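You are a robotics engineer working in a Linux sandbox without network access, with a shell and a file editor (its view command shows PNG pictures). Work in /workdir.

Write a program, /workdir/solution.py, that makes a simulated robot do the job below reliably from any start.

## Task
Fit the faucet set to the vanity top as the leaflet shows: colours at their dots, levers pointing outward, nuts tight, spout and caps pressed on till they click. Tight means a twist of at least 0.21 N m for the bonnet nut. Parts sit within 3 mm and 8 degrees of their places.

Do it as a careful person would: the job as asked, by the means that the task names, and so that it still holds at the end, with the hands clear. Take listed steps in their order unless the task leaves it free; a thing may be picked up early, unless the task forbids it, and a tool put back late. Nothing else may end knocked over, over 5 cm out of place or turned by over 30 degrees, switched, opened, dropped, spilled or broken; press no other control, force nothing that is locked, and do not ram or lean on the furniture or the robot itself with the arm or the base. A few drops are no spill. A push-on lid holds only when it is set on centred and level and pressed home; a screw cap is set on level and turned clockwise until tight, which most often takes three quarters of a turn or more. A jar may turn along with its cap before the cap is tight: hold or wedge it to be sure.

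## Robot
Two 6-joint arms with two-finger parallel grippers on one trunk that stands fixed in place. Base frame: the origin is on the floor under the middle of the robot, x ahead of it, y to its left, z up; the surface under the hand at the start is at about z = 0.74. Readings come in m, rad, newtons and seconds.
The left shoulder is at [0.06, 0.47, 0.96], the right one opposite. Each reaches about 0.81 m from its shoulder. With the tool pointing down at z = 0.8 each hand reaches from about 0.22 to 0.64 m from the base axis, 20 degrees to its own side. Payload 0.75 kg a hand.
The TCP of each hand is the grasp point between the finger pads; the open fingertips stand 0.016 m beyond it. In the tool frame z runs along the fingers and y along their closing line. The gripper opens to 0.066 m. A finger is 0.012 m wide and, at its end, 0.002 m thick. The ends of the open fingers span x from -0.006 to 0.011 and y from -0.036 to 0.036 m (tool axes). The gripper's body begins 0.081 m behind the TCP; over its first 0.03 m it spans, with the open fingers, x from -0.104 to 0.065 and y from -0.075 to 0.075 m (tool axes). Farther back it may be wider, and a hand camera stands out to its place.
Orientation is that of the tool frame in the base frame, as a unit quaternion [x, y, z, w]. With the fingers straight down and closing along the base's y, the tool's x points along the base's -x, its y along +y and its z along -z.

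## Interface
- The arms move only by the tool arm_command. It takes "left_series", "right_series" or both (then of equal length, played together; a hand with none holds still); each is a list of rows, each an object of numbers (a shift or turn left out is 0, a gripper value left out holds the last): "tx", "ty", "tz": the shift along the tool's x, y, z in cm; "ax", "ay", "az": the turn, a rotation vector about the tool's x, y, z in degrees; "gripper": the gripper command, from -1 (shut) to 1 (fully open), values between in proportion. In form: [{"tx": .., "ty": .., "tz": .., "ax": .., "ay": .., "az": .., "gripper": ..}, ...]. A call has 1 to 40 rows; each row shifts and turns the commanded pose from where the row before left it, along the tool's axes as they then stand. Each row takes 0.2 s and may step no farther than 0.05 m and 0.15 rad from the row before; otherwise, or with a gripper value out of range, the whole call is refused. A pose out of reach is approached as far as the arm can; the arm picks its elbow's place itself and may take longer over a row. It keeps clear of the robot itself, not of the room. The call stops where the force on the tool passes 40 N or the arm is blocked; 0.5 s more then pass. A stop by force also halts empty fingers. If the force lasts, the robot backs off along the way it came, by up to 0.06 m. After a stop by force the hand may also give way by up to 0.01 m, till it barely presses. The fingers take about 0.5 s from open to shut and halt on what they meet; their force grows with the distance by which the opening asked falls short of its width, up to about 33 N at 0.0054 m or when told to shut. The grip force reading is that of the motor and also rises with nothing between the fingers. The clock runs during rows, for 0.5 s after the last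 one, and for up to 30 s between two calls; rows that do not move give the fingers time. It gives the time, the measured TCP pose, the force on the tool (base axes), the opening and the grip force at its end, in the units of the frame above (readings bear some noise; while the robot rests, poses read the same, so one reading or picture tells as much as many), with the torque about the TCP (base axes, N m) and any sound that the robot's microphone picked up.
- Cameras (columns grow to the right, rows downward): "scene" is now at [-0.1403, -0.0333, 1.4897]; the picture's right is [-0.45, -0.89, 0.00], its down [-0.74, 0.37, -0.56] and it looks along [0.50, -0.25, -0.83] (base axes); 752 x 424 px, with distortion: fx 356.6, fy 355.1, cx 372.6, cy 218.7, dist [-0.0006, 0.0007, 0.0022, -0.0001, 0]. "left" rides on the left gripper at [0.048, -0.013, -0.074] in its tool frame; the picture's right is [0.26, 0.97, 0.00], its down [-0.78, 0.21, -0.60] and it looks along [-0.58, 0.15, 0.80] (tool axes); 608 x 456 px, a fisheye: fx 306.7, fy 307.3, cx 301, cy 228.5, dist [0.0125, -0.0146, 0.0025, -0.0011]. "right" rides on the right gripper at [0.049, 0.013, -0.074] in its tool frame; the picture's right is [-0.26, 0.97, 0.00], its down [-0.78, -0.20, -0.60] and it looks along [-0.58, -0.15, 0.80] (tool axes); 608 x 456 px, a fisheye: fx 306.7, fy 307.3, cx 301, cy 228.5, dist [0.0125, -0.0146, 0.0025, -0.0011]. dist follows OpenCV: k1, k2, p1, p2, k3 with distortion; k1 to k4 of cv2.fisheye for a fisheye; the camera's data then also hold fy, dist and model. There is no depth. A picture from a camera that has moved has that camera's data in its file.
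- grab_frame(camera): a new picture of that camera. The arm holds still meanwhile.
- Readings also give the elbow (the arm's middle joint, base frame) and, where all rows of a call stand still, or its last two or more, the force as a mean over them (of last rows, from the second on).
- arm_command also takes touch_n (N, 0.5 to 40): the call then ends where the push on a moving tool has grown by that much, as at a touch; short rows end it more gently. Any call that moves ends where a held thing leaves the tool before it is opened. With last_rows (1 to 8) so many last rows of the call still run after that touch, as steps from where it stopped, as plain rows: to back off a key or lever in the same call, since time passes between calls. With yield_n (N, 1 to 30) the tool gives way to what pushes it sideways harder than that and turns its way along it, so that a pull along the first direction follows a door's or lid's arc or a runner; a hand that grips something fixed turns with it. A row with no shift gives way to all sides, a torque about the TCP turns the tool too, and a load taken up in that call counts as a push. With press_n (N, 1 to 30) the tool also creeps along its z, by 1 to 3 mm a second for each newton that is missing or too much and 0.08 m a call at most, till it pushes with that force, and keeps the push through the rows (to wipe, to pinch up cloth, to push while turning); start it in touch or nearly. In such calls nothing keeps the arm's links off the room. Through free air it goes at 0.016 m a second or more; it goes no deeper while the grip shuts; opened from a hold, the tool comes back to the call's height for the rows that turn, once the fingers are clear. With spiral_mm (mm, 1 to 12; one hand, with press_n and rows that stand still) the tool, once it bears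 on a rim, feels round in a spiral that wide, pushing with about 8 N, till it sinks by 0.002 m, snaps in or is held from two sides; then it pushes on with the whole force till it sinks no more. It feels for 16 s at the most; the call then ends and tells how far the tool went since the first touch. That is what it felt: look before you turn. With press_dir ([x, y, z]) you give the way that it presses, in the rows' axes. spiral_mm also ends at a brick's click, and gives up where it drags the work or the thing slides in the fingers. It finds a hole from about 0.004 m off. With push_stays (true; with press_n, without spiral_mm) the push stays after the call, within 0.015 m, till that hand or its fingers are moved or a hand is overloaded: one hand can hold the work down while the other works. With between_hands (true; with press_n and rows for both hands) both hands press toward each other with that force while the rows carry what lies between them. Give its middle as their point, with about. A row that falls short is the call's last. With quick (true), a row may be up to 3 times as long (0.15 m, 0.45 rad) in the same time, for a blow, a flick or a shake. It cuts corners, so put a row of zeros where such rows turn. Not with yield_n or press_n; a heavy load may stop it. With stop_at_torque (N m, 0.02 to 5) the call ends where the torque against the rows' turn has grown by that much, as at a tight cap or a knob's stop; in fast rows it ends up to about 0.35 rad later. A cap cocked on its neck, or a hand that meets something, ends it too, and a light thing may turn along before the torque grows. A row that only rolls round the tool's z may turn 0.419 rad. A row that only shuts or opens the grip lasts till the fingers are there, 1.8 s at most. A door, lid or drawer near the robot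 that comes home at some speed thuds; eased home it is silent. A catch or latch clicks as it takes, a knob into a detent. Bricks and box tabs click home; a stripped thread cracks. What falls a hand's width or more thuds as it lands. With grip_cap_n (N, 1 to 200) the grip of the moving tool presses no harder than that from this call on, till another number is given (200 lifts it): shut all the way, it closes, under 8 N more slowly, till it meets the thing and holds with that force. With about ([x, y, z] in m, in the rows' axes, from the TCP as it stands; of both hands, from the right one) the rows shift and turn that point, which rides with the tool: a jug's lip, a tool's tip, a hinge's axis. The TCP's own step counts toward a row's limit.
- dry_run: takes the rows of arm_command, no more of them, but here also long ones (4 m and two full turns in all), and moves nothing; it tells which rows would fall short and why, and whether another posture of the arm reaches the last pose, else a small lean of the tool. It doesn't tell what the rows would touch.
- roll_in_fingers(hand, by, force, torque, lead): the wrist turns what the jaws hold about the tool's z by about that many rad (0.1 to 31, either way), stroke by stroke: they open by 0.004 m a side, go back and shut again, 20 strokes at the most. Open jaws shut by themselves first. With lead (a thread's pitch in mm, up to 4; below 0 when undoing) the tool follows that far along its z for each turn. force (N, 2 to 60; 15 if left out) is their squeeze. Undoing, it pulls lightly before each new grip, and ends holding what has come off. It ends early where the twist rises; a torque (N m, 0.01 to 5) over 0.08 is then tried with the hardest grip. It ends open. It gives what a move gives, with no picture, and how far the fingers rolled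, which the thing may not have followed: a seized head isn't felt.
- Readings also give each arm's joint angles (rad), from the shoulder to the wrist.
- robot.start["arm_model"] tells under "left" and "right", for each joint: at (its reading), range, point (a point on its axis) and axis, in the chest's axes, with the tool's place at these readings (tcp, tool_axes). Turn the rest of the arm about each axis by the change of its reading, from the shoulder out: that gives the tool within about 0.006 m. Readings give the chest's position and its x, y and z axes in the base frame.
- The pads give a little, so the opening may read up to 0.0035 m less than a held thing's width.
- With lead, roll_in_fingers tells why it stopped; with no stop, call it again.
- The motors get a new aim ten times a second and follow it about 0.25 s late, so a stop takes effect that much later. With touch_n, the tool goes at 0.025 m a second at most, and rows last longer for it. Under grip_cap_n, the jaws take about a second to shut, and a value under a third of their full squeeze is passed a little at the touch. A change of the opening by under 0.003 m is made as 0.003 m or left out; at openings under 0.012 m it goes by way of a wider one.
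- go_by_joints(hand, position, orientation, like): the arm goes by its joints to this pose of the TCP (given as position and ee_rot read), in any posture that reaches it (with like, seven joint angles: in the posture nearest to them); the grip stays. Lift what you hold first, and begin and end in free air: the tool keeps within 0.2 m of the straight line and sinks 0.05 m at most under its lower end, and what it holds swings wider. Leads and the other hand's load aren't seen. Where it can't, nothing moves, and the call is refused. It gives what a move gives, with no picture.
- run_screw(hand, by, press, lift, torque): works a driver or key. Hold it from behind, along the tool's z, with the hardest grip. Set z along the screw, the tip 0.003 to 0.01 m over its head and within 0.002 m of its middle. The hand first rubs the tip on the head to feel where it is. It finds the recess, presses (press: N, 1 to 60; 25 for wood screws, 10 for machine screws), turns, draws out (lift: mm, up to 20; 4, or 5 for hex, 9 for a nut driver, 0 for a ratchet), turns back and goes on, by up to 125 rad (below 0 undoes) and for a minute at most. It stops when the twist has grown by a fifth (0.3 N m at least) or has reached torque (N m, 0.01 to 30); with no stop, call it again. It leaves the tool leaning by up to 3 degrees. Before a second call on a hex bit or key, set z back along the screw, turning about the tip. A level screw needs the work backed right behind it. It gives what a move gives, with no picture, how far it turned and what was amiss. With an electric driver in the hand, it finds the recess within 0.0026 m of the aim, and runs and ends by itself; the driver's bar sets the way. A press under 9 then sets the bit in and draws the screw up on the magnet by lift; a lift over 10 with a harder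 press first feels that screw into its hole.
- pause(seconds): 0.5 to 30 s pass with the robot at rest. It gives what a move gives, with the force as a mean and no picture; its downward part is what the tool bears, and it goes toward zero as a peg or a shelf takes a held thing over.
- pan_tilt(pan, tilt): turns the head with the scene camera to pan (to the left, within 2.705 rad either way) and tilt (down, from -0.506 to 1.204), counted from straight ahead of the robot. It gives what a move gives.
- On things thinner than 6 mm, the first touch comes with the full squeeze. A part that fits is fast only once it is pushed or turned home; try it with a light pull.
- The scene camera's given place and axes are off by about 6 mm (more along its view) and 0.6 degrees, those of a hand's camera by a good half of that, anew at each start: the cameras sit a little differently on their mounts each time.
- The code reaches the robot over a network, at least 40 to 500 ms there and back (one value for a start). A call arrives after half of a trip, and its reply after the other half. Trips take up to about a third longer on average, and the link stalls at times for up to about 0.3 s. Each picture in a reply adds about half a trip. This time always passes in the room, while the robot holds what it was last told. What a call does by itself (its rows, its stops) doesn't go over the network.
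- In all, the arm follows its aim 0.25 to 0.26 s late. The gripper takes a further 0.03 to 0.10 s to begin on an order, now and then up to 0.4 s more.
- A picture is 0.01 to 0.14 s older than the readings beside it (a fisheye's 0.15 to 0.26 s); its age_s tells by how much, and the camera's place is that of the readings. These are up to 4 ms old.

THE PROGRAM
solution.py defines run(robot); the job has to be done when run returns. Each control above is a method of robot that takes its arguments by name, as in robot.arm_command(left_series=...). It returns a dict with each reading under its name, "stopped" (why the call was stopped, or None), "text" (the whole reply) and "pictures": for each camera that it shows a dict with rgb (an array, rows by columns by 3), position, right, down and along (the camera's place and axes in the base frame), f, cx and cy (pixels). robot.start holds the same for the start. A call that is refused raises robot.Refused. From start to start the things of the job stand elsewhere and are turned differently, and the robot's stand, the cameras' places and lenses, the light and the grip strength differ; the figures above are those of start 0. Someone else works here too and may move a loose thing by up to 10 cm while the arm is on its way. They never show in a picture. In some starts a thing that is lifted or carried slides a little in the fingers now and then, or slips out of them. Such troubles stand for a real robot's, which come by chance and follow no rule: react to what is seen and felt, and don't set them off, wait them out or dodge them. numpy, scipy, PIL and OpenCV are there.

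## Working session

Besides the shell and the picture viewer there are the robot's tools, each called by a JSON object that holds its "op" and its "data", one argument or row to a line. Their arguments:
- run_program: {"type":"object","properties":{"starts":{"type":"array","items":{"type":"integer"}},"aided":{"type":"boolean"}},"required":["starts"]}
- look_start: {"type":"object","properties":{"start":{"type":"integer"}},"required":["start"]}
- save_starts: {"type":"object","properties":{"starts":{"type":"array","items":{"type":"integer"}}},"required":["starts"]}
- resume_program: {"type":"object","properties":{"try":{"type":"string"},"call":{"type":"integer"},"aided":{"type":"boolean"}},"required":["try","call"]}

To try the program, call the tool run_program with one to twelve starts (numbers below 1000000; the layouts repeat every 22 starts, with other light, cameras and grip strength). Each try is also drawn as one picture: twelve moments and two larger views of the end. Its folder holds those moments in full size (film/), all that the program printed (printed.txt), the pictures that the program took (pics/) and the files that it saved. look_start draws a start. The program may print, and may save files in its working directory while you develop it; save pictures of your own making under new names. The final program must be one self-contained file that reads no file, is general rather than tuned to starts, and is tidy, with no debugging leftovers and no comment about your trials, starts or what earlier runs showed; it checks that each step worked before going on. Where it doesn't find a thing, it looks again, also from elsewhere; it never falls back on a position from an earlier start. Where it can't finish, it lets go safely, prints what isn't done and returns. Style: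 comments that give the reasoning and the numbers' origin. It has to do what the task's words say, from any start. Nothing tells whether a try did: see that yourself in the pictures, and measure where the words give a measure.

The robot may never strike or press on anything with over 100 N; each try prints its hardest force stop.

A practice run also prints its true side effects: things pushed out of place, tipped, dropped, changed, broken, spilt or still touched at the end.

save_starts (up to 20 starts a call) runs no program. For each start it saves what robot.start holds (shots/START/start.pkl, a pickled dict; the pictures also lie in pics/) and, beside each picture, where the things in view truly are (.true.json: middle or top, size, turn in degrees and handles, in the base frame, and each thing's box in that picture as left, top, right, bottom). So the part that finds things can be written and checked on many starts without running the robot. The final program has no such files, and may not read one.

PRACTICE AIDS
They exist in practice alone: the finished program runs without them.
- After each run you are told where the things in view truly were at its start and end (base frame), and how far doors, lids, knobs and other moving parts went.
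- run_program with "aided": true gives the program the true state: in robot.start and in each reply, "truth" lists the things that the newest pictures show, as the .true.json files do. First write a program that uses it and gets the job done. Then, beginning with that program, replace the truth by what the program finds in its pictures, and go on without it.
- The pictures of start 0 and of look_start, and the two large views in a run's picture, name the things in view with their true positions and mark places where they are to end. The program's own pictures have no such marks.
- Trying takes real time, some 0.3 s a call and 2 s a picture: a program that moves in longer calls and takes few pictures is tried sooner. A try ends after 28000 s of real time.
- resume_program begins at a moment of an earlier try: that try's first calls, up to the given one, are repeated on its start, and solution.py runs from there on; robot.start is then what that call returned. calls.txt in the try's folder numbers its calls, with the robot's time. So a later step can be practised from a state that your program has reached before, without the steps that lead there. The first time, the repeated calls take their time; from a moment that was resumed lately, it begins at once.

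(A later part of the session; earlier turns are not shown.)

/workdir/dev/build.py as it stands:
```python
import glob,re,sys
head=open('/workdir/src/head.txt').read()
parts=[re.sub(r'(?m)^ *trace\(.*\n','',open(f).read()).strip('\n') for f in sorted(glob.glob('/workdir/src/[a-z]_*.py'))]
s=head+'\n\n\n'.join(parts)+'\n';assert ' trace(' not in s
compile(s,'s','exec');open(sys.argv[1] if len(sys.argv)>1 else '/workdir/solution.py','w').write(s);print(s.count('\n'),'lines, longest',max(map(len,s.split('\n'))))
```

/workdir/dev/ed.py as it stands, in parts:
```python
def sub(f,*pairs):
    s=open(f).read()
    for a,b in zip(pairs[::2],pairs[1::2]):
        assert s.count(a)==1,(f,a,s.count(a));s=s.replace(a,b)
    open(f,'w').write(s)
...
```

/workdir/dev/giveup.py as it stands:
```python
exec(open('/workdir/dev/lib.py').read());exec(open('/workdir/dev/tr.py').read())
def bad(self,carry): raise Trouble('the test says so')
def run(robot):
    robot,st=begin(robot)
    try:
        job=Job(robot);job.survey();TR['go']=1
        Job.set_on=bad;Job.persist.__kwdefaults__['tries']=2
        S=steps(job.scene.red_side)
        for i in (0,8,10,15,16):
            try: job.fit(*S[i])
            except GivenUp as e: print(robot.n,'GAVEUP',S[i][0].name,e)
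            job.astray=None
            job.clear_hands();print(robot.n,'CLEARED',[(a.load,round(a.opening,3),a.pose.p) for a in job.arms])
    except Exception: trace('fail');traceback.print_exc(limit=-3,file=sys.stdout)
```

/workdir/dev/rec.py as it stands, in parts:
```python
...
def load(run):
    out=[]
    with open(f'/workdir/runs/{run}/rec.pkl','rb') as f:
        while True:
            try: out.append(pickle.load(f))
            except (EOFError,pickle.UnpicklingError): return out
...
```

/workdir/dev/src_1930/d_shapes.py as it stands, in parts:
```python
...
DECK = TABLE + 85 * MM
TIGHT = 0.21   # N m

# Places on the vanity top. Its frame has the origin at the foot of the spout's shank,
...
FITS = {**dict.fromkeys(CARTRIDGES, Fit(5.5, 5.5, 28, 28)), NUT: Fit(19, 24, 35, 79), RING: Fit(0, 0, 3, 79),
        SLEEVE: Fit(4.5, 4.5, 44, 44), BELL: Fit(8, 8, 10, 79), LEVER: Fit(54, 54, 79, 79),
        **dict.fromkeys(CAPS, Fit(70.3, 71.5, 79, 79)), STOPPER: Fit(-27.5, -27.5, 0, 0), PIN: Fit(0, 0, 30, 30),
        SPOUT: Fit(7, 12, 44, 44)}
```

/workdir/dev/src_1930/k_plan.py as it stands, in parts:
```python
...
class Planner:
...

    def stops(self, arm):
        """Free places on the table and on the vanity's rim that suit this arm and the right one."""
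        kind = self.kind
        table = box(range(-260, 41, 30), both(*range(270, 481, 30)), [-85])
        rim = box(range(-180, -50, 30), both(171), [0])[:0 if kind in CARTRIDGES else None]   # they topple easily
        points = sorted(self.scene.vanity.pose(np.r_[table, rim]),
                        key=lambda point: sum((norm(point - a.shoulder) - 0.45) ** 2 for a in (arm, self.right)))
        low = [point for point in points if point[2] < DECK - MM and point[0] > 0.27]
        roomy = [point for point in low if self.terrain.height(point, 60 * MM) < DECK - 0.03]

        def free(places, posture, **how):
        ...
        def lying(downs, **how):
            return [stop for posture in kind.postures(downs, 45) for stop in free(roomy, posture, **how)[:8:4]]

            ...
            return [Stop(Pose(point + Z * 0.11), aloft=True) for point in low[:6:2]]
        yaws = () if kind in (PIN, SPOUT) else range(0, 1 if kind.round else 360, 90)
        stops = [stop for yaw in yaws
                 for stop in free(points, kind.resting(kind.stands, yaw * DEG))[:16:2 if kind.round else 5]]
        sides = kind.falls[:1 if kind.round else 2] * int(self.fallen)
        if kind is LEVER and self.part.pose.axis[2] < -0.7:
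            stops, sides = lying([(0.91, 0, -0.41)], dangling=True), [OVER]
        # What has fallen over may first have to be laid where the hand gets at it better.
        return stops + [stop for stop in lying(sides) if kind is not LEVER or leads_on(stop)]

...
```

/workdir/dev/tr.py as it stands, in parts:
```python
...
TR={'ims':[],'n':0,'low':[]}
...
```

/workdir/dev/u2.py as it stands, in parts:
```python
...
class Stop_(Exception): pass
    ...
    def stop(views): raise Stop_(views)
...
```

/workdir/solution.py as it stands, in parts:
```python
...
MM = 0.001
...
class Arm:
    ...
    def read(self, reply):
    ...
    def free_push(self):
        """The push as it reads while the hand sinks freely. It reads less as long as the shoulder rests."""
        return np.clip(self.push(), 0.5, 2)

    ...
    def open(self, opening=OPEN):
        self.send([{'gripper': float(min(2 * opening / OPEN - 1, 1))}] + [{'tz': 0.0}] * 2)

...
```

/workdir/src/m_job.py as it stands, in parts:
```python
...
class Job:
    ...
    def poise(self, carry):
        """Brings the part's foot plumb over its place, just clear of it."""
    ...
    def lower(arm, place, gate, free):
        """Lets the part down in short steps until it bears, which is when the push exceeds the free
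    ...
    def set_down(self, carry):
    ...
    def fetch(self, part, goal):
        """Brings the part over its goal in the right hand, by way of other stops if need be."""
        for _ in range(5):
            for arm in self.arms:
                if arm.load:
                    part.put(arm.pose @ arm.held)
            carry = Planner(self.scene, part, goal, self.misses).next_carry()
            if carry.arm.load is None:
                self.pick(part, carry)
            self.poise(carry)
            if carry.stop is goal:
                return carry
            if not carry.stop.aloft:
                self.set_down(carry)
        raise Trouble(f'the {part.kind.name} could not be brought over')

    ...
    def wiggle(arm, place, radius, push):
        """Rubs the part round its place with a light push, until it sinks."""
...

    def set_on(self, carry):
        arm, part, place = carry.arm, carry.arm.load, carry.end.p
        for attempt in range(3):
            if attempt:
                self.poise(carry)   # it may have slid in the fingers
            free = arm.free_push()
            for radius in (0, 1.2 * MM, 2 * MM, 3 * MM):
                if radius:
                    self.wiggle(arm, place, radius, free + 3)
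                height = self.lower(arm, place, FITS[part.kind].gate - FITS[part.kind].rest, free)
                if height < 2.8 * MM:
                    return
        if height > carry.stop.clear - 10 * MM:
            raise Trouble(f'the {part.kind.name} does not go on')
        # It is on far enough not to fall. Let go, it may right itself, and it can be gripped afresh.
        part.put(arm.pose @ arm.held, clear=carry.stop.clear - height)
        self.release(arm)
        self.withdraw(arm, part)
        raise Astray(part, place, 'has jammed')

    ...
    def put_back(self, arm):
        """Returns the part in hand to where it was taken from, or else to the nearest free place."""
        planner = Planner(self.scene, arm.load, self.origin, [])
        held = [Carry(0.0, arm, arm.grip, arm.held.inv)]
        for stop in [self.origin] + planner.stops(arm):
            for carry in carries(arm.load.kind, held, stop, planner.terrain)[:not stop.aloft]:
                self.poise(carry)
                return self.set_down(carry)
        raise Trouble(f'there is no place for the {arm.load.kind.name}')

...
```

{"op": "run_program", "data": {
  "starts": [96],
  "aided": true
}}

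```text
start 96: the program ran to its end; ended at 353 s after 169 calls; force stops 0; side effects: fs rod is still touched; picture: runs/041_start96/film.png
truly, at the start (base frame, m): red-banded cartridge middle [0.55, -0.039, 0.782], turned -95.0 degrees; handle bell middle [0.428, 0.101, 0.763], turned -97.0 degrees; faucet lever middle [0.446, -0.621, 0.766], turned -67.0 degrees; blue-banded cartridge middle [0.562, 0.081, 0.782], turned -95.0 degrees; handle bell middle [0.298, -0.667, 0.763], turned -95.0 degrees; faucet lever middle [0.52, -0.591, 0.766], turned -67.0 degrees; base ring middle [0.308, -0.053, 0.744], turned -64.0 degrees; base ring middle [0.265, 0.113, 0.744], turned -115.0 degrees; seal sleeve middle [0.25, 0.034, 0.749], turned -67.0 degrees; lift pin middle [0.556, 0.021, 0.79], turned -95.0 degrees; drain stopper middle [0.354, -0.738, 0.762], turned -67.0 degrees; bonnet nut middle [0.368, 0.032, 0.749], turned -115.0 degrees; red index cap middle [0.212, -0.631, 0.747], turned -104.0 degrees; bonnet nut middle [0.339, -0.564, 0.749], turned -111.0 degrees; blue index cap middle [0.449, 0.043, 0.747], turned -58.0 degrees; faucet spout middle [0.523, -0.697, 0.829], turned -67.0 degrees
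truly, at the end (base frame, m): red-banded cartridge middle [0.469, -0.041, 0.749], turned -94.0 degrees; handle bell middle [0.427, 0.101, 0.763], turned -99.0 degrees; faucet lever middle [0.446, -0.621, 0.765], turned -68.0 degrees; blue-banded cartridge middle [0.561, 0.08, 0.782], turned -96.0 degrees; handle bell middle [0.298, -0.667, 0.763], turned -95.0 degrees; faucet lever middle [0.52, -0.59, 0.77], turned -66.0 degrees; base ring middle [0.308, -0.053, 0.744], turned -64.0 degrees; base ring middle [0.265, 0.113, 0.744], turned -115.0 degrees; seal sleeve middle [0.25, 0.034, 0.749], turned -67.0 degrees; lift pin middle [0.469, -0.301, 0.902], turned -135.0 degrees; drain stopper middle [0.354, -0.738, 0.762], turned -67.0 degrees; bonnet nut middle [0.368, 0.032, 0.749], turned -115.0 degrees; bonnet nut middle [0.339, -0.564, 0.749], turned -111.0 degrees; blue index cap middle [0.449, 0.043, 0.747], turned -58.0 degrees; faucet spout middle [0.523, -0.697, 0.829], turned -67.0 degrees; leaflet middle [0.715, -0.367, 0.873], turned -90.0 degrees
```

```bash
cd /workdir; cp dev/built_1927.py solution.py; grep -a -n "GAVEUP\|CLEARED\|FAIL\|Trace\|Error\|not clear" runs/041*/out.txt | cut -c1-220
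```

```text
7:56   ease (-0.4 0.2 0.6)0 56   FAIL the test says so
12:61   ease (-0.9 -0.1 0.6)0 61   FAIL the test says so
13:61 GAVEUP red cartridge the test says so
16:67   ease (0.5 -0.1 -0.2)1 73 CLEARED [(None, 0.029, array([ 0.3 , -0.47,  1.08])), (None, 0.066, array([0.3 , 0.47, 1.08]))]
23:90   ease (0.2 0.1 1.0)-0 90   FAIL the test says so
28:96   ease (0.1 -0.1 -0.2)0 96   FAIL the test says so
29:96 GAVEUP handle bell the test says so
32:102   ease (-0.8 0.2 -0.8)1 108 CLEARED [(None, 0.058, array([ 0.3 , -0.47,  1.07])), (None, 0.066, array([0.3 , 0.47, 1.08]))]
39:126   ease (0.5 0.4 -0.4)0 126   FAIL the test says so
44:132   ease (0.5 -0.4 -0.3)1 132   FAIL the test says so
45:132 GAVEUP lever the test says so
48:138   ease (0.3 0.4 0.7)1 144 CLEARED [(None, 0.04, array([ 0.3 , -0.47,  1.08])), (None, 0.066, array([0.3 , 0.47, 1.08]))]
55:163   ease (0.5 0.3 -0.3)-1 163   FAIL the test says so
61:Traceback (most recent call last):
74:Traceback (most recent call last):
78:    trace('FAIL', trouble)
81:RuntimeError: too many: the test says so
```

```bash
cd /workdir; head -50 runs/041*/out.txt | cut -c1-260; ls runs/041_start96/ runs/041_start96/pics | head -70 | tr '\n' ' '
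```

```text
37   leaflet (60.6) (260.1 -64.9 -85.0) (-0.1)
37 PLAN red cartridge (550 -41 745) cost (0.7) t33 right g0 tilt 24/0 q (0.7 1.0 0.9 -0.0 0.8 0.0) (0.6 0.2 1.9 -0.1 0.6 0.2) to (427 -200 831)
40   sight red cartridge 0.62/1.00 (2.8 1.5 -1.1)
46   ease (-0.2 0.2 -0.6)2 48   shut 11.4 of 13.0 12.6
52   hand 0.69/0.73 (2.6 -0.5 8.3) d (-0.3 -0.5 -1.6) rot (-0.3 1.1 0.4) w11.4
52   vanity 0.67/0.57 (-0.1 0.4 1.0)
56   ease (-0.4 0.2 0.6)0 56   FAIL the test says so
Trying again, as the test says so.
56 PLAN red cartridge (426 -200 858) cost (0.3) t35 right g0 tilt 25/-0 q (0.7 0.2 1.9 -0.1 0.6 0.2) (0.7 0.2 2.0 -0.1 0.5 0.2) to (427 -200 831)
58   hand 0.69/0.73 (2.6 -0.5 8.4) d (-0.0 0.0 0.0) rot (0.0 0.1 -0.0) w11.4
58   vanity 0.66/0.58 (0.1 -0.0 0.3)
61   ease (-0.9 -0.1 0.6)0 61   FAIL the test says so
61 GAVEUP red cartridge the test says so
63   hand 0.72/0.73 (2.5 -0.6 8.5) d (-0.1 -0.0 0.1) rot (0.1 0.0 -0.1) w11.4
63   vanity 0.00/0.00 (0.0 0.0 0.0)
67   ease (0.5 -0.1 -0.2)1 73 CLEARED [(None, 0.029, array([ 0.3 , -0.47,  1.08])), (None, 0.066, array([0.3 , 0.47, 1.08]))]
 73   lower 3 free 1.2 max 2.7 (0.5 -0.1 25.8)1 (1.1 0.6 23.4)3 (2.0 1.8 23.0)8
73 PLAN handle bell (427 99 740) cost (1.3) t37 right g0 tilt 32/0 q (1.0 1.1 0.9 0.1 0.6 -0.1) (0.7 0.2 2.1 -0.2 0.3 0.4) to (427 -200 833)
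76   sight handle bell 0.74/1.00 (-0.3 -0.1 1.4)
81   ease (-1.7 -0.9 0.8)1 83   shut 42.2 of 42.5 14.6
87   hand 0.78/0.85 (2.3 0.2 10.0) d (-1.2 0.2 -0.8) rot (0.1 -0.7 -0.1) w42.2
87   vanity 0.68/0.47 (0.2 0.1 0.1)
90   ease (0.2 0.1 1.0)-0 90   FAIL the test says so
Trying again, as the test says so.
90 PLAN handle bell (427 -200 909) cost (0.6) t39 right g0 tilt 31/0 q (0.7 0.1 2.0 -0.1 0.6 0.2) (0.7 0.2 2.1 -0.2 0.3 0.3) to (427 -200 833)
92   hand 0.82/0.85 (2.2 0.2 10.1) d (-0.1 0.0 0.1) rot (-0.0 -0.3 0.1) w42.2
92   vanity 0.67/0.47 (-0.1 -0.1 0.0)
96   ease (0.1 -0.1 -0.2)0 96   FAIL the test says so
96 GAVEUP handle bell the test says so
98   hand 0.76/0.85 (2.3 0.3 10.1) d (0.1 0.1 -0.0) rot (-0.0 -0.0 0.1) w42.2
98   vanity 0.00/0.00 (0.0 0.0 -0.0)
102   ease (-0.8 0.2 -0.8)1 108 CLEARED [(None, 0.058, array([ 0.3 , -0.47,  1.07])), (None, 0.066, array([0.3 , 0.47, 1.08]))]
 108   lower 3 free 0.6 max 1.0 (-0.8 0.2 3.2)1 (-1.0 -0.2 0.7)2 (-0.4 0.9 1.0)3
108 PLAN lever (507 -564 757) cost (0.4) t41 right g0 tilt 8/0 q (-0.2 0.6 1.7 -0.1 0.8 1.1) (0.6 0.4 1.6 0.2 1.1 -1.0) to (427 -200 879)
111   sight lever 0.64/1.00 (0.3 -2.6 -0.4)
117   ease (-0.5 0.1 0.4)1 119   shut 22.8 of 23.6 17.3
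122   hand 0.59/0.75 (5.3 0.0 10.1) d (1.3 0.0 -1.0) rot (0.2 0.5 -0.2) w22.8
122   vanity 0.71/0.27 (0.4 -0.2 0.4)
126   ease (0.5 0.4 -0.4)0 126   FAIL the test says so
Trying again, as the test says so.
126 PLAN lever (427 -200 908) cost (0.1) t51 right g0 tilt 8/0 q (0.6 0.4 1.5 0.2 1.2 -1.0) (0.6 0.4 1.6 0.2 1.1 -1.1) to (427 -200 879)
128   hand 0.58/0.76 (5.4 -0.0 10.1) d (0.0 -0.0 0.0) rot (0.2 0.1 -0.1) w22.8
128   vanity 0.75/0.28 (0.2 -0.2 0.3)
132   ease (0.5 -0.4 -0.3)1 132   FAIL the test says so
132 GAVEUP lever the test says so
134   hand 0.62/0.76 (5.4 -0.0 9.9) d (0.1 -0.0 -0.2) rot (-0.3 0.2 -0.2) w22.8
134   vanity 0.00/0.00 (0.0 -0.0 -0.0)
138   ease (0.3 0.4 0.7)1 144 CLEARED [(None, 0.04, array([ 0.3 , -0.47,  1.08])), (None, 0.066, array([0.3 , 0.47, 1.08]))]
 144   lower 3 free 0.9 max 0.7 (0.3 0.4 24.7)1 (-0.3 0.6 19.1)1 (-0.4 -0.1 15.9)7
144 PLAN lift pin (556 20 746) cost (1.7) t68 right g0 tilt 40/0 q (0.8 1.0 0.9 -0.1 0.6 0.2) (0.5 0.1 2.1 -0.9 0.4 1.3) to (466 -302 825)
runs/041_start96/: calls.txt film film.png hand.pkl out.txt pics printed.txt rec.pkl solution.py tr  runs/041_start96/pics: 000_left.json 000_left.png 000_right.json 000_right.png 000_scene.json 000_scene.png 004_right.json 004_right.png 006_right.json 006_right.png 008_right.json 008_right.png 011_right.json 011_right.png 015_left.json 015_left.png 017_left.json 017_left.png 020_left.json 020_left.png 022_left.json 022_left.png 025_left.json 025_left.png 027_left.json 027_left.png 030_left.json 030_left.png 032_left.json 032_left.png 036_right.json 036_right.png 039_right.json 039_right.png 041_right.json 041_right.png 044_right.json 044_right.png 046_right.json 046_right.png 051_right.json 051_right.png 066_right.json 066_right.png 073_right.json 073_right.png 079_right.json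 079_right.png 095_right.json 095_right.png 108_right.json 108_right.png 114_right.json 114_right.png 121_right.json 121_right.png 136_right.json 
```

```bash
cd /workdir; cat dev/tr.py | cut -c1-260; sed -n 60,76p runs/041_start96/calls.txt | cut -c1-200
```

```text
import rec,time,traceback
TR={'ims':[],'n':0,'low':[]}
def f1(v): return '('+' '.join('%.1f'%x for x in np.ravel(v))+')'
def f0(v): return '('+' '.join('%.0f'%x for x in np.ravel(v))+')'
def keep(view,items,label):
    os.makedirs('tr',exist_ok=True);TR['n']+=1
    try: cv2.imwrite('tr/%04d_%s.png'%(TR['r'].n,label.split()[0]),crop(view,items,250,label='            '+label,pad=1.6))
    except Exception: pass
RUNS=('lower','turn','wiggle','press')
def trace(w,*a):
    n=TR['r'].n
    if w=='FAIL':
        if isinstance(a[0],ValueError): traceback.print_exc(limit=-3,file=sys.stdout)
        TR['fails']=TR.get('fails',0)+1+3*('nowhere' in str(a[0]) or 'not found' in str(a[0]))
        if TR['fails']>TR.get('maxfail',7): raise RuntimeError('too many: '+str(a[0]))
    if w=='hunt' and not TR.get('go') or w in('sight','vanity') and not TR.get('go') or w=='ease' and a[1][2]<-.001: return
    if w=='lower': TR['low'].append((-a[1]*1000,a[0].push()));return
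    if TR['low']:
        L=TR['low'];TR['low']=[]
        print('\n' if TR.get('last') in RUNS else '',n,'  lower',len(L),'free %.1f'%L[0][1],'max %.1f'%max(norm(o[:2]) for o,p in L),*[f1(o)+'%.0f'%p for o,p in L[-3:]]);TR['last']=None
    if w!=TR.get('last') and TR.get('last') in RUNS: print()
    if w in RUNS or w=='ease':
        if w!=TR.get('last'): print(n,' ',w,end=' ')
        print('%.0f:%.0f'%(norm(a[1][:2])*1000,a[0].torque[2]*100) if w=='turn' else f1(-a[1]*1000)+'%.0f'%a[0].push(),end=' ')
    elif w=='hunt': print(n,'  hunt',a[0].name,*['%.2f/%.2f%s'%(*r[:2],f0(np.r_[r[2].middle*1000,np.arccos(np.clip(r[2].pose.axis[2],-1,1))/DEG])) for r in a[1][:3]])
    elif w=='sight':
        v,t,m=a;print(n,'  sight',t.kind.name,'%.2f/%.2f'%(m.score,m.seen),f1((m.pose.p-t.pose.p)*1000));keep(v,[(Exposed(t.kind.shape,t.sunk),m.pose)],'see %.2f'%m.score)
    elif w=='vanity':
        v,t,m=a;print(n,'  vanity %.2f/%.2f'%(m.score,m.seen),f1(((m.pose@t.pose.inv)(v.hand.p)-v.hand.p)*1000))
    elif w=='hand':
        v,t,m=a;h=v.arm.held;pickle.dump(dict(n=n,kind=t.kind.name,mount=(v.arm.mount.p,v.arm.mount.R),held=(h.p,h.R),hand=(v.hand.p,v.hand.R),opening=v.opening,pad=v.arm.grip.pad,side=v.arm.side),open('hand.pkl','ab'));g=v.hand.inv@(m.pose or v.hand@h);c=v.ar
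        print(n,'  hand %.2f/%.2f'%(m.score,m.seen),f1(g(c)*1000),'d',f1((g(c)-h(c))*1000),'rot',f1(turn_of(g.R@h.R.T)/DEG),'w%.1f'%(v.opening*1000));keep(v,[(t.kind.shape,v.hand@g)],'hand %.2f'%m.score)
    elif w=='shut': print(n,' ',w,'%.1f of %.1f'%(a[0].opening*1000,a[1].width*1000),a[0].reply[a[0].side+'_grip_force'])
    elif w=='plan':
        p,c=a[:2];print(n,'PLAN',p.kind.name,f0(p.pose.p*1000),'cost',f1(a[2:]),'t%.0f'%time.process_time(),end=' ')
        print(*((c.arm.side,'g%g tilt %.0f/%.0f'%(c.grip.cost,np.arctan2(-c.grasp.R[2,0],-c.grasp.R[2,2])/DEG,np.arcsin(c.grasp.R[2,1])/DEG),'q',f1(c.arm.chain.joints(p.pose@c.grasp)),f1(c.arm.chain.joints(c.end@c.grasp)),'to',f0(c.end.p*1000)) if c.arm else (
    elif w in HOOK: HOOK[w](*a)
    else: print(n,' ',w,*[f1(x) if isinstance(x,(np.ndarray,float)) else x for x in a])
    TR['last']=w
HOOK={}
def said(arm): return ' / '.join(l for l in arm.reply['text'].split('\n') if not l.startswith(('left_','right_','chest','head','clock','right joints','left joints')))
def begin(robot):
    cv2.setNumThreads(1);TR['r']=rec.Rec(robot);sys.stdout=open('out.txt','w',buffering=1);return TR['r'],int(os.getcwd().split('start')[-1].split('_')[0])
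def resume(robot,path):
    job=load_state(path,robot)
    for a in job.arms: a.read(robot.start)
    TR['go']=1
    return job
def truth_near(p,r=.06):
    return '; '.join('%s %s t%s y%s'%(t['name'].split()[-1],f0(np.array(t['centre'])*1000),t['tilt'],t['yaw']) for t in TR['r'].last.get('truth',[]) if 'centre' in t and norm(np.array(t['centre'][:2])-p[:2])<r)
def views_of(run,state,ns=None):
    job=load_state(f'/workdir/runs/{run}/{state}.pkl');L=rec.load(run);V={}
    for n in ns or range(int(state.split('_')[1])+1):
        if L[n][0]=='grab_frame':
            a=getattr(job,L[n][1]['camera']);pic=rec.decode(L[n][2])['pictures'][a.side];r=[l[2] for l in L[:n+1] if a.side+'_gripper_width' in l[2]][-1]
            V[n]=HandView(a,pic,a.nominal.joints(camera_of(pic)@a.read_mount.inv,np.delete(r[a.side+'_joint angles'],2)*a.signs),r[a.side+'_gripper_width']);V[n].raw=pic['rgb']
    return job,V
def state_after(run,n,before=False):
    S=sorted(int(f.split('_')[-1][:-4]) for f in glob.glob(f'/workdir/runs/{run}/done_*.pkl'))
    return 'done_%d'%(max(s for s in S if s<=n) if before else next((s for s in S if s>=n),S[-1]))
def observations(name):
    for o in pickle.load(open(f'/tmp/obs_{name}.pkl','rb')):
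        v=View({**o['pic'],'rgb':cv2.imdecode(o['pic']['rgb'],1)},Pose(*o['cam']));v.clear=np.unpackbits(o['clear']).reshape(456,608);v.hand=Pose(*o['hand']);v.raw=cv2.imdecode(o['pic']['rgb'],1)
        yield o,v,Pose(*o['pose'])
60 130.6 s arm_command
61 132.1 s arm_command
62 136.1 s arm_command
63 136.3 s grab_frame
64 138.3 s arm_command
65 139.7 s arm_command
66 141.2 s arm_command
67 142.5 s arm_command
68 144.1 s arm_command
69 145.8 s arm_command
70 147.0 s arm_command
71 148.5 s arm_command
72 149.9 s arm_command
73 155.1 s arm_command
74 157.3 s arm_command
75 163.0 s arm_command
76 163.2 s grab_frame
```

```bash
cd /workdir; cat > /tmp/e2.py <<'E'
exec(open('dev/ed.py').read())
sub('src/m_job.py','''    def set_on(self, carry):
        arm, part, place = carry.arm, carry.arm.load, carry.end.p
        for attempt in range(3):
            if attempt:
                self.poise(carry)   # it may have slid in the fingers
            free = arm.free_push()
            for radius in (0, 1.2 * MM, 2 * MM, 3 * MM):
                if radius:
                    self.wiggle(arm, place, radius, free + 3)
                height = self.lower(arm, place, FITS[part.kind].gate - FITS[part.kind].rest, free)
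                if height < 2.8 * MM:
                    return
''','''    def feel_in(self, arm, place):
        """Lowers the part, and rubs it round ever wider while it is caught. Gives the height that is left."""
        fit, free = FITS[arm.load.kind], arm.free_push()
        for radius in (0, 1.2 * MM, 2 * MM, 3 * MM):
            if radius:
                self.wiggle(arm, place, radius, free + 3)
            height = self.lower(arm, place, fit.gate - fit.rest, free)
            if height < DOWN:
                break
        return height

    def set_on(self, carry):
        arm, part, place = carry.arm, carry.arm.load, carry.end.p
        for attempt in range(3):
            if attempt:
                self.poise(carry)   # it may have slid in the fingers
            height = self.feel_in(arm, place)
            if height < DOWN:
                return
''',
'''                self.poise(carry)
                return self.set_down(carry)
''','''                self.poise(carry)
                if not stop.clear or self.feel_in(arm, carry.end.p) < stop.clear - 10 * MM:
                    return self.set_down(carry)
''')
sub('src/d_shapes.py','''TIGHT = 0.21   # N m
''','''TIGHT = 0.21   # N m, as the task asks
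DOWN = 2.8 * MM   # a part this near its seat is within the task's 3 mm
''')
sub('dev/giveup.py',"TR['go']=1\n","TR['go']=1;TR['maxfail']=30\n")
E
python3 /tmp/e2.py && grep -n "DOWN" src/* | cut -c1-120 && python3 dev/build.py && cp solution.py dev/built_2000.py && cp dev/giveup.py solution.py
```

```text
src/d_shapes.py:6:DOWN = 2.8 * MM   # a part this near its seat is within the task's 3 mm
src/m_job.py:353:            if height < DOWN:
src/m_job.py:363:            if height < DOWN:
2206 lines, longest 120
```

{"op": "run_program", "data": {
  "starts": [96,101],
  "aided": true
}}

```text
start 96: the program ran to its end; ended at 515 s after 278 calls; force stops 0; side effects: none; picture: runs/042_start96/film.png
truly, at the start (base frame, m): red-banded cartridge middle [0.55, -0.039, 0.782], turned -95.0 degrees; handle bell middle [0.428, 0.101, 0.763], turned -97.0 degrees; faucet lever middle [0.446, -0.621, 0.766], turned -67.0 degrees; blue-banded cartridge middle [0.562, 0.081, 0.782], turned -95.0 degrees; handle bell middle [0.298, -0.667, 0.763], turned -95.0 degrees; faucet lever middle [0.52, -0.591, 0.766], turned -67.0 degrees; base ring middle [0.308, -0.053, 0.744], turned -64.0 degrees; base ring middle [0.265, 0.113, 0.744], turned -115.0 degrees; seal sleeve middle [0.25, 0.034, 0.749], turned -67.0 degrees; lift pin middle [0.556, 0.021, 0.79], turned -95.0 degrees; drain stopper middle [0.354, -0.738, 0.762], turned -67.0 degrees; bonnet nut middle [0.368, 0.032, 0.749], turned -115.0 degrees; red index cap middle [0.212, -0.631, 0.747], turned -104.0 degrees; bonnet nut middle [0.339, -0.564, 0.749], turned -111.0 degrees; blue index cap middle [0.449, 0.043, 0.747], turned -58.0 degrees; faucet spout middle [0.523, -0.697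, 0.829], turned -67.0 degrees
truly, at the end (base frame, m): red-banded cartridge middle [0.551, -0.038, 0.782], turned -95.0 degrees; handle bell middle [0.428, 0.102, 0.763], turned -99.0 degrees; faucet lever middle [0.446, -0.621, 0.765], turned -67.0 degrees; blue-banded cartridge middle [0.562, 0.081, 0.782], turned -96.0 degrees; handle bell middle [0.298, -0.667, 0.763], turned -95.0 degrees; faucet lever middle [0.52, -0.59, 0.765], turned -67.0 degrees; base ring middle [0.308, -0.053, 0.744], turned -64.0 degrees; base ring middle [0.229, -0.54, 0.744], turned -103.0 degrees; base ring middle [0.265, 0.113, 0.744], turned -115.0 degrees; seal sleeve middle [0.25, 0.034, 0.749], turned -67.0 degrees; lift pin middle [0.556, 0.021, 0.79], turned -95.0 degrees; drain stopper middle [0.354, -0.738, 0.762], turned -67.0 degrees; bonnet nut middle [0.368, 0.032, 0.749], turned -115.0 degrees; red index cap middle [0.212, -0.631, 0.747], turned -104.0 degrees; bonnet nut middle [0.339, -0.564, 0.749], turned -111.0 degrees; blue index cap middle [0.449, 0.043, 0.747], turned -58.0 degrees

start 101: the program ran to its end; ended at 540 s after 251 calls; force stops 0; side effects: fs rod is still touched; picture: runs/042_start101/film.png
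truly, at the start (base frame, m): red-banded cartridge middle [0.541, 0.033, 0.782], turned -116.0 degrees; handle bell middle [0.434, 0.126, 0.763], turned -87.0 degrees; faucet lever middle [0.572, -0.541, 0.766], turned -87.0 degrees; blue-banded cartridge middle [0.594, 0.14, 0.782], turned -116.0 degrees; handle bell middle [0.446, -0.618, 0.763], turned -69.0 degrees; faucet lever middle [0.652, -0.537, 0.766], turned -87.0 degrees; base ring middle [0.367, 0.041, 0.744], turned -112.0 degrees; base ring middle [0.292, 0.151, 0.744], turned -70.0 degrees; seal sleeve middle [0.279, -0.006, 0.749], turned -88.0 degrees; lift pin middle [0.568, 0.087, 0.79], turned -116.0 degrees; drain stopper middle [0.255, -0.674, 0.762], turned -95.0 degrees; bonnet nut middle [0.455, 0.022, 0.749], turned -93.0 degrees; red index cap middle [0.354, -0.631, 0.747], turned -76.0 degrees; bonnet nut middle [0.433, -0.524, 0.749], turned -114.0 degrees; blue index cap middle [0.359, 0.214, 0.747], turned -110.0 degrees; faucet spout middle [0.619, -0.638, 0.829], turned -87.0 degrees
truly, at the end (base frame, m): red-banded cartridge middle [0.369, -0.7, 0.776], turned 76.0 degrees; handle bell middle [0.309, -0.729, 0.763], turned -72.0 degrees; faucet lever middle [0.572, -0.541, 0.766], turned -85.0 degrees; blue-banded cartridge middle [0.593, 0.14, 0.782], turned -117.0 degrees; handle bell middle [0.446, -0.618, 0.763], turned -69.0 degrees; faucet lever middle [0.651, -0.536, 0.765], turned -86.0 degrees; base ring middle [0.367, 0.041, 0.744], turned -112.0 degrees; base ring middle [0.292, 0.151, 0.744], turned -70.0 degrees; seal sleeve middle [0.279, -0.006, 0.749], turned -88.0 degrees; lift pin middle [0.478, -0.25, 0.918], turned -30.0 degrees; drain stopper middle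 [0.255, -0.674, 0.762], turned -95.0 degrees; bonnet nut middle [0.455, 0.022, 0.749], turned -93.0 degrees; red index cap middle [0.354, -0.631, 0.747], turned -76.0 degrees; bonnet nut middle [0.433, -0.524, 0.749], turned -114.0 degrees; blue index cap middle [0.359, 0.214, 0.747], turned -110.0 degrees; faucet spout middle [0.619, -0.638, 0.829], turned -87.0 degrees
```

```bash
cd /workdir; cp dev/built_2000.py solution.py; grep -a -h "GAVEUP\|CLEARED\|Trace\|Error\|not clear\|lower\|PLAN" runs/042*/out.txt | cut -c1-170
```

```text
37 PLAN red cartridge (546 34 746) cost (2.2) t35 right g0 tilt 40/0 q (0.9 1.1 0.8 -0.6 0.8 0.9) (0.8 0.4 1.8 -0.8 0.5 1.2) to (483 -148 831)
57 PLAN red cartridge (483 -149 856) cost (0.9) t36 right g0 tilt 41/-0 q (0.8 0.4 1.8 -0.8 0.5 1.2) (0.8 0.4 1.8 -0.9 0.4 1.3) to (483 -148 831)
63 GAVEUP red cartridge the test says so
69   ease (-1.1 -0.2 0.5)1  75   lower 6 free 0.8 max 2.3 (0.7 0.3 23.4)1 (0.9 0.7 22.8)2 (1.9 1.4 22.7)4
 82   lower 1 free 4.4 max 1.3 (0.9 0.9 22.1)4
 89   lower 1 free 5.0 max 1.5 (1.1 1.0 21.8)5
 98   lower 1 free 3.2 max 2.1 (1.6 1.4 21.4)3
103   ease (-1.0 -0.2 -0.0)1 109 CLEARED [(None, 0.029, array([ 0.3 , -0.47,  1.08])), (None, 0.066, array([0.3 , 0.47, 1.08]))]
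 109   lower 3 free 0.9 max 1.5 (-1.0 -0.2 4.0)1 (-1.5 -0.0 0.7)3 (-1.0 -0.6 0.3)8
109 PLAN handle bell (437 127 740) cost (1.8) t39 right g0 tilt 40/0 q (1.0 1.1 0.8 0.1 0.5 -0.1) (0.7 0.4 1.9 -0.5 0.2 0.7) to (483 -148 833)
128 PLAN handle bell (482 -148 908) cost (0.9) t41 right g0 tilt 39/-1 q (0.7 0.3 1.8 -0.3 0.5 0.3) (0.7 0.4 1.9 -0.5 0.3 0.6) to (483 -148 833)
134 GAVEUP handle bell the test says so
140   ease (-0.8 -1.5 0.7)0 147 CLEARED [(None, 0.058, array([ 0.3 , -0.47,  1.08])), (None, 0.066, array([0.3 , 0.47, 1.08]))]
 147   lower 4 free 0.4 max 1.7 (-1.7 0.2 1.8)-1 (0.4 -0.3 0.7)1 (0.5 -0.4 0.4)8
147 PLAN lever (576 -509 758) cost (0.5) t44 right g0 tilt 8/0 q (-0.0 0.8 1.3 -0.1 1.0 1.5) (0.6 0.6 1.2 0.1 1.3 -1.0) to (483 -148 879)
166 PLAN lever (483 -148 908) cost (0.1) t53 right g0 tilt 8/0 q (0.6 0.6 1.1 0.1 1.4 -1.0) (0.6 0.6 1.2 0.1 1.3 -1.0) to (483 -148 879)
172 GAVEUP lever the test says so
178   ease (-0.3 1.3 0.2)1 190 CLEARED [(None, 0.04, array([ 0.3 , -0.47,  1.08])), (None, 0.066, array([0.3 , 0.47, 1.08]))]
 190   lower 10 free 0.8 max 1.3 (0.0 -0.3 -0.6)3 (0.0 -0.3 -0.6)3 (0.3 -0.4 -0.7)6
190 PLAN lift pin (572 88 746) cost (5.9) t75 left g0 tilt -48/0 q (-0.8 0.9 1.2 1.0 0.7 1.5) (-0.7 0.7 1.3 -0.8 1.5 -1.0) to (312 50 850)
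211   ease (-0.5 -0.3 -0.7)1 211 PLAN lift pin (312 50 853) cost (3.8) t76 right g0 tilt -16/0 q (1.2 0.7 1.0 -0.2 1.3 -2.4) (0.3 0.6 1.1 0.3 1.4 1.3) to (522 -249 825)
233 PLAN lift pin (522 -249 857) cost (0.3) t78 right g0 tilt -16/-0 q (0.3 0.6 1.1 0.3 1.6 1.4) (0.6 0.6 1.2 -0.3 1.4 -1.5) to (522 -249 825)
240 GAVEUP lift pin the test says so
The right hand is not clear: there is no place for the lift pin.
240 CLEARED [(<<run_path>.Thing object at 0x7f8db0d1d1d0>, 0.012, array([ 0.52, -0.24,  0.95])), (None, 0.021, array([0.3 , 0.47, 1.08]))]
240 PLAN lift pin (523 -249 859) cost (0.2) t78 right g0 tilt -16/-0 q (0.6 0.6 1.1 -0.3 1.5 -1.5) (0.6 0.6 1.2 -0.2 1.5 -0.9) to (483 -249 837)
246 PLAN lift pin (483 -249 873) cost (0.2) t79 right g0 tilt -16/-0 q (0.6 0.6 1.1 -0.2 1.7 -1.0) (0.6 0.6 1.2 -0.2 1.5 -0.9) to (483 -249 837)
251 GAVEUP spout the test says so
The right hand is not clear: there is no place for the lift pin.
251 CLEARED [(<<run_path>.Thing object at 0x7f8db0d1d1d0>, 0.012, array([ 0.48, -0.24,  0.96])), (None, 0.021, array([0.3 , 0.47, 1.08]))]
37 PLAN red cartridge (550 -41 745) cost (0.7) t33 right g0 tilt 24/0 q (0.7 1.0 0.9 -0.0 0.8 0.0) (0.6 0.2 1.9 -0.1 0.6 0.2) to (426 -200 830)
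56 PLAN red cartridge (426 -201 857) cost (0.3) t34 right g0 tilt 25/-0 q (0.6 0.2 1.9 -0.1 0.6 0.2) (0.7 0.2 2.0 -0.1 0.5 0.2) to (426 -200 830)
62 GAVEUP red cartridge the test says so
68   ease (-2.3 -1.6 -5.4)1 (-0.3 0.1 0.3)1 87 CLEARED [(None, 0.029, array([ 0.3 , -0.47,  1.08])), (None, 0.066, array([0.3 , 0.47, 1.08]))]
 87   lower 11 free 0.9 max 1.5 (0.5 0.8 0.7)3 (1.0 1.2 0.7)5 (1.0 1.2 0.7)5
87 PLAN handle bell (427 99 740) cost (1.2) t37 right g0 tilt 32/0 q (1.0 1.1 0.9 0.1 0.6 -0.1) (0.7 0.2 2.1 -0.2 0.3 0.4) to (426 -200 833)
107 PLAN handle bell (426 -200 908) cost (0.6) t39 right g0 tilt 31/0 q (0.7 0.1 2.0 -0.1 0.6 0.2) (0.7 0.2 2.1 -0.2 0.3 0.3) to (426 -200 833)
112 GAVEUP handle bell the test says so
118   ease (-0.9 -0.6 -2.4)1 (-1.3 -1.5 -2.1)0 130 CLEARED [(None, 0.059, array([ 0.3 , -0.47,  1.08])), (None, 0.066, array([0.3 , 0.47, 1.08]))]
 130   lower 4 free 0.5 max 2.8 (-0.6 -0.4 1.1)1 (0.3 1.2 1.1)2 (1.3 2.4 1.0)3
130 PLAN lever (506 -564 758) cost (0.4) t41 right g0 tilt 8/0 q (-0.2 0.6 1.7 -0.1 0.8 1.0) (0.6 0.4 1.6 0.2 1.1 -1.0) to (426 -200 879)
149 PLAN lever (427 -201 909) cost (0.1) t51 right g0 tilt 8/0 q (0.6 0.3 1.5 0.2 1.2 -1.0) (0.6 0.4 1.6 0.2 1.1 -1.0) to (426 -200 879)
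155 GAVEUP lever the test says so
161   ease (0.7 0.4 0.2)1  166   lower 5 free 0.9 max 1.1 (-0.1 -0.1 18.8)0 (0.0 -0.0 16.4)3 (0.1 -1.1 15.0)9
 173   lower 1 free 3.6 max 1.3 (-0.2 -1.3 14.3)4
173   wiggle (-0.2 -1.4 14.2)3 (-1.0 -0.8 13.5)1 (-1.9 -1.3 11.9)1 183 CLEARED [(None, 0.04, array([ 0.3 , -0.47,  1.08])), (None, 0.066, array([0.3 , 0.47, 1.08]))]
 183   lower 6 free 0.7 max 2.3 (-1.6 -0.8 0.8)4 (-1.6 -0.8 0.8)4 (-1.3 -0.8 -0.8)5
183 PLAN lift pin (556 20 746) cost (1.7) t68 right g0 tilt 40/0 q (0.8 1.0 0.9 -0.1 0.6 0.2) (0.5 0.1 2.1 -0.9 0.4 1.3) to (465 -302 825)
207 PLAN lift pin (466 -302 860) cost (0.8) t69 right g0 tilt 39/-0 q (0.5 0.0 2.1 -0.7 0.5 1.1) (0.5 0.1 2.1 -0.8 0.5 1.2) to (465 -302 825)
213 GAVEUP lift pin the test says so
220   ease (-0.0 0.6 -0.1)1 234 CLEARED [(None, 0.029, array([ 0.3 , -0.47,  1.08])), (None, 0.066, array([0.3 , 0.47, 1.08]))]
 234   lower 12 free 0.6 max 4.3 (2.8 2.0 -0.2)3 (2.8 2.0 -0.2)3 (3.3 2.8 -0.3)4
234 PLAN spout (557 -686 758) cost (0.1) t71 right g0 tilt 0/0 q (-0.4 0.8 1.0 0.0 1.3 -0.8) (0.4 0.2 1.7 0.0 1.3 0.4) to (426 -302 837)
252 PLAN spout (425 -301 874) cost (0.0) t73 right g0 tilt 0/0 q (0.4 0.2 1.6 0.0 1.4 0.4) (0.4 0.2 1.7 0.0 1.3 0.4) to (426 -302 837)
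257 GAVEUP spout the test says so
261   ease (-1.9 0.8 0.4)-1 278 CLEARED [(None, 0.043, array([ 0.3 , -0.47,  1.08])), (None, 0.066, array([0.3 , 0.47, 1.08]))]
```

```bash
cd /workdir; grep -c leaning src/k_plan.py; cat > /tmp/e3.py <<'E'
exec(open('dev/ed.py').read())
sub('src/k_plan.py','''    def stops(self, arm):
        """Free places on the table and on the vanity's rim that suit this arm and the right one."""
''','''    def stops(self, arm, leaning=()):
        """Free places on the table and on the vanity's rim that suit this arm and the right one;
        and last, such where the part leans with one of the given directions down."""
''','for stop in lying(sides) if kind','for stop in lying([*sides, *leaning]) if kind')
sub('src/m_job.py','''or else to the nearest free place."""
''','''or else to the nearest free place.
        What cannot stand is leant over as low as the hand can."""
''','planner.stops(arm):','planner.stops(arm, [(1, 0, -slope) for slope in (0.3, 0.6, 1.2)]):')
sub('dev/giveup.py','(0,8,10,15,16)','(15,)')
E
python3 /tmp/e3.py && python3 dev/build.py && cp solution.py dev/built_2015.py && cp dev/giveup.py solution.py
```

```text
0
2208 lines, longest 120
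```

{"op": "run_program", "data": {
  "starts": [101],
  "aided": true
}}

```text
start 101: the program ran to its end; ended at 226 s after 97 calls; force stops 0; side effects: none; picture: runs/043_start101/film.png
truly, at the start (base frame, m): red-banded cartridge middle [0.541, 0.033, 0.782], turned -116.0 degrees; handle bell middle [0.434, 0.126, 0.763], turned -87.0 degrees; faucet lever middle [0.572, -0.541, 0.766], turned -87.0 degrees; blue-banded cartridge middle [0.594, 0.14, 0.782], turned -116.0 degrees; handle bell middle [0.446, -0.618, 0.763], turned -69.0 degrees; faucet lever middle [0.652, -0.537, 0.766], turned -87.0 degrees; base ring middle [0.367, 0.041, 0.744], turned -112.0 degrees; base ring middle [0.292, 0.151, 0.744], turned -70.0 degrees; seal sleeve middle [0.279, -0.006, 0.749], turned -88.0 degrees; lift pin middle [0.568, 0.087, 0.79], turned -116.0 degrees; drain stopper middle [0.255, -0.674, 0.762], turned -95.0 degrees; bonnet nut middle [0.455, 0.022, 0.749], turned -93.0 degrees; red index cap middle [0.354, -0.631, 0.747], turned -76.0 degrees; bonnet nut middle [0.433, -0.524, 0.749], turned -114.0 degrees; blue index cap middle [0.359, 0.214, 0.747], turned -110.0 degrees; faucet spout middle [0.619, -0.638, 0.829], turned -87.0 degrees
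truly, at the end (base frame, m): red-banded cartridge middle [0.541, 0.033, 0.782], turned -116.0 degrees; handle bell middle [0.434, 0.126, 0.763], turned -87.0 degrees; faucet lever middle [0.572, -0.541, 0.766], turned -87.0 degrees; blue-banded cartridge middle [0.595, 0.14, 0.782], turned -116.0 degrees; handle bell middle [0.446, -0.618, 0.763], turned -69.0 degrees; faucet lever middle [0.652, -0.537, 0.766], turned -87.0 degrees; base ring middle [0.367, 0.041, 0.744], turned -112.0 degrees; base ring middle [0.315, -0.485, 0.744], turned -104.0 degrees; base ring middle [0.292, 0.151, 0.744], turned -70.0 degrees; seal sleeve middle [0.279, -0.006, 0.749], turned -88.0 degrees; lift pin middle [0.367, -0.703, 0.745], turned -176.0 degrees; drain stopper middle [0.255, -0.674, 0.762], turned -95.0 degrees; bonnet nut middle [0.455, 0.022, 0.749], turned -93.0 degrees; red index cap middle [0.354, -0.631, 0.747], turned -76.0 degrees; bonnet nut middle [0.433, -0.524, 0.749], turned -114.0 degrees; blue index cap middle [0.359, 0.214, 0.747], turned -110.0 degrees
```

```bash
cd /workdir; python3 dev/build.py; grep -a -h "GAVEUP\|CLEARED\|Trace\|Error\|not clear\|lower\|PLAN" runs/043*/out.txt | cut -c1-170
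```

```text
2208 lines, longest 120
37 PLAN lift pin (572 88 746) cost (6.4) t40 left g0 tilt -48/0 q (-0.5 0.8 1.4 -1.3 0.4 -1.5) (-0.8 0.6 1.5 -0.9 1.2 -1.1) to (282 20 850)
56   ease (-0.2 0.2 0.7)0 56 PLAN lift pin (282 21 855) cost (3.8) t42 right g0 tilt -16/0 q (1.2 0.5 1.3 -0.1 1.1 -2.7) (0.3 0.6 1.2 0.3 1.4 1.3) to (522 -249 825)
79 PLAN lift pin (520 -250 859) cost (0.3) t43 right g0 tilt -16/-0 q (0.3 0.6 1.1 0.3 1.6 1.3) (0.3 0.6 1.1 0.3 1.5 1.3) to (522 -249 825)
84 GAVEUP lift pin the test says so
90   ease (0.0 -1.1 -1.3)-1 97 CLEARED [(None, 0.029, array([ 0.3 , -0.47,  1.08])), (None, 0.021, array([0.3 , 0.47, 1.08]))]
```

```bash
cd /workdir; grep -n "trace\|open(\s*['\"]\|pickle\|truth\|imwrite\|exec(\|print(" solution.py | cut -c1-150; head -22 solution.py; cat src/f_room.py; python3 -c "import runpy;runpy.run_path('solution.py');print('loads')"; grep -n "_, pose = max" -B2 -A3 solution.py; python3 -m pyflakes solution.py 2>&1 | head
```

```text
1328:        shape, unsure = self.exposed(thing), np.sqrt(np.trace(doubt[:3, :3]))
2156:                print(f'Trying again, as {trouble}.')
2177:                print(f'The {arm.side} hand is not clear: {trouble}.')
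2205:        print('The faucet set is fitted.')
2207:        print(f'Stopped, as {trouble}. Not fitted:', ', '.join(kind.name for kind, *_ in todo))
"""Fits a widespread faucet set to a vanity top, in the order of its leaflet.

The arms read their poses only to some millimetres and degrees, far less finely than the parts
fit. So the hand cameras find all things by their outlines, and each sighting also calibrates the
arm. The right arm fits the parts; the left one brings it those that lie out of its reach.
"""
import itertools
import re

import cv2
import numpy as np
from scipy.interpolate import CubicSpline
from scipy.linalg import block_diag
from scipy.spatial.transform import Rotation

MM = 0.001
DEG = np.pi / 180
EYE = np.eye(3)
X, Y, Z = EYE
ORIGIN = np.zeros(3)


# ---------------------------------------------------------------- room to move

def filled(corners, spacing):
    """Points on the lines between all corners of a convex body."""
    return np.concatenate([np.linspace(a, b, int(norm(a - b) / spacing) + 2)
                           for a, b in itertools.combinations(corners, 2)])


# The hand behind its fingers: the fingers' rail, the camera, the housing opposite it, the wrist.
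# All are taken to begin 5 mm early, as the hand may come that much lower than planned.
HAND_BODY = [filled(box(*spans), 18 * MM) for spans in (
    ((-20, 20), (-75, 75), (-76, -111)), ((35, 65), (-28, 28), (-66, -105)),
    ((-104, -30), (-32, 32), (-95, -145)), ((-35, 35), (-35, 35), (-111, -240)))]
FINGER_POINTS = np.r_[filled(np.r_[FINGER_BLADE, [(-5 * MM, 1 * MM, 16 * MM)]], 8 * MM), FINGER_ROOT]
VANITY_BODIES = ([filled(rim, 8 * MM) for rim in RIMS] + [BASIN]
                 + [shape.hull() + place for shape, place in VANITY.members if isinstance(shape, Lathe)])


def hand_bodies(opening):
    return HAND_BODY + fingers(FINGER_POINTS, opening)


def hand_points(opening):
    return np.concatenate(hand_bodies(opening))


class Terrain:
    """A map of how high things stand on and round the table."""
    CELL, CORNER, SIZE = 2 * MM, np.array([-0.2, -1.1]), (600, 900)

    def __init__(self, bodies):
        slices = []
        for points in bodies:
            levels = np.linspace(points[:, 2].min(), points[:, 2].max(), 16)
            slices += [(top, points[points[:, 2] >= foot - 1e-9]) for foot, top in zip(levels, levels[1:])]
        self.heights = np.full(self.SIZE, TABLE, np.float32)
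        for top, points in sorted(slices, key=lambda piece: piece[0]):
            cv2.fillConvexPoly(self.heights, cv2.convexHull(np.int32(np.c_[self.cells(points)[::-1]])), top)
        self.widened = {0: self.heights}

    def pare(self):
        """Takes all things to be a little slimmer and lower, which lets the fingers graze them."""
        self.heights = cv2.erode(self.heights, np.ones((3, 3))) - 0.7 * MM
        self.widened = {0: self.heights}

    def cells(self, points):
        cells = np.clip((points[..., :2] - self.CORNER) / self.CELL + 0.5, 0, np.subtract(self.SIZE, 1))
        return cells[..., 0].astype(int), cells[..., 1].astype(int)

    def height(self, points, margin=0):
        """The greatest height within the margin round each point."""
        if margin not in self.widened:
            size = 2 * round(margin / self.CELL) + 1
            brush = cv2.getStructuringElement(cv2.MORPH_ELLIPSE, (size, size))
            self.widened[margin] = cv2.dilate(self.heights, brush)
        return self.widened[margin][self.cells(points)]

    def headroom(self, points, margin):
        return (points[:, 2] - self.height(points, margin)).min()

    def leeway(self, points):
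        """The least shift aside that takes the points well away from all walls, if there is one."""
        shifts = sorted(grid(20 * MM, 4 * MM), key=norm)
        return next((shift for shift in shifts if self.headroom(points + shift, 12 * MM) > 0), ORIGIN)
loads
1312-            scores = np.divide(*np.sum([view.tally(edges, pose, shifts) for view in views], 0))
1313-            found.append((scores.max(), pose.shifted(shifts[scores.argmax()])))
1314:        _, pose = max(found, key=lambda pair: pair[0])
1315-        self.furniture.append(pose(filled(LEAFLET, 0.03)))
1316-
1317-    def unsettle(self, thing, *deviations):
python3.13: No module named pyflakes
```

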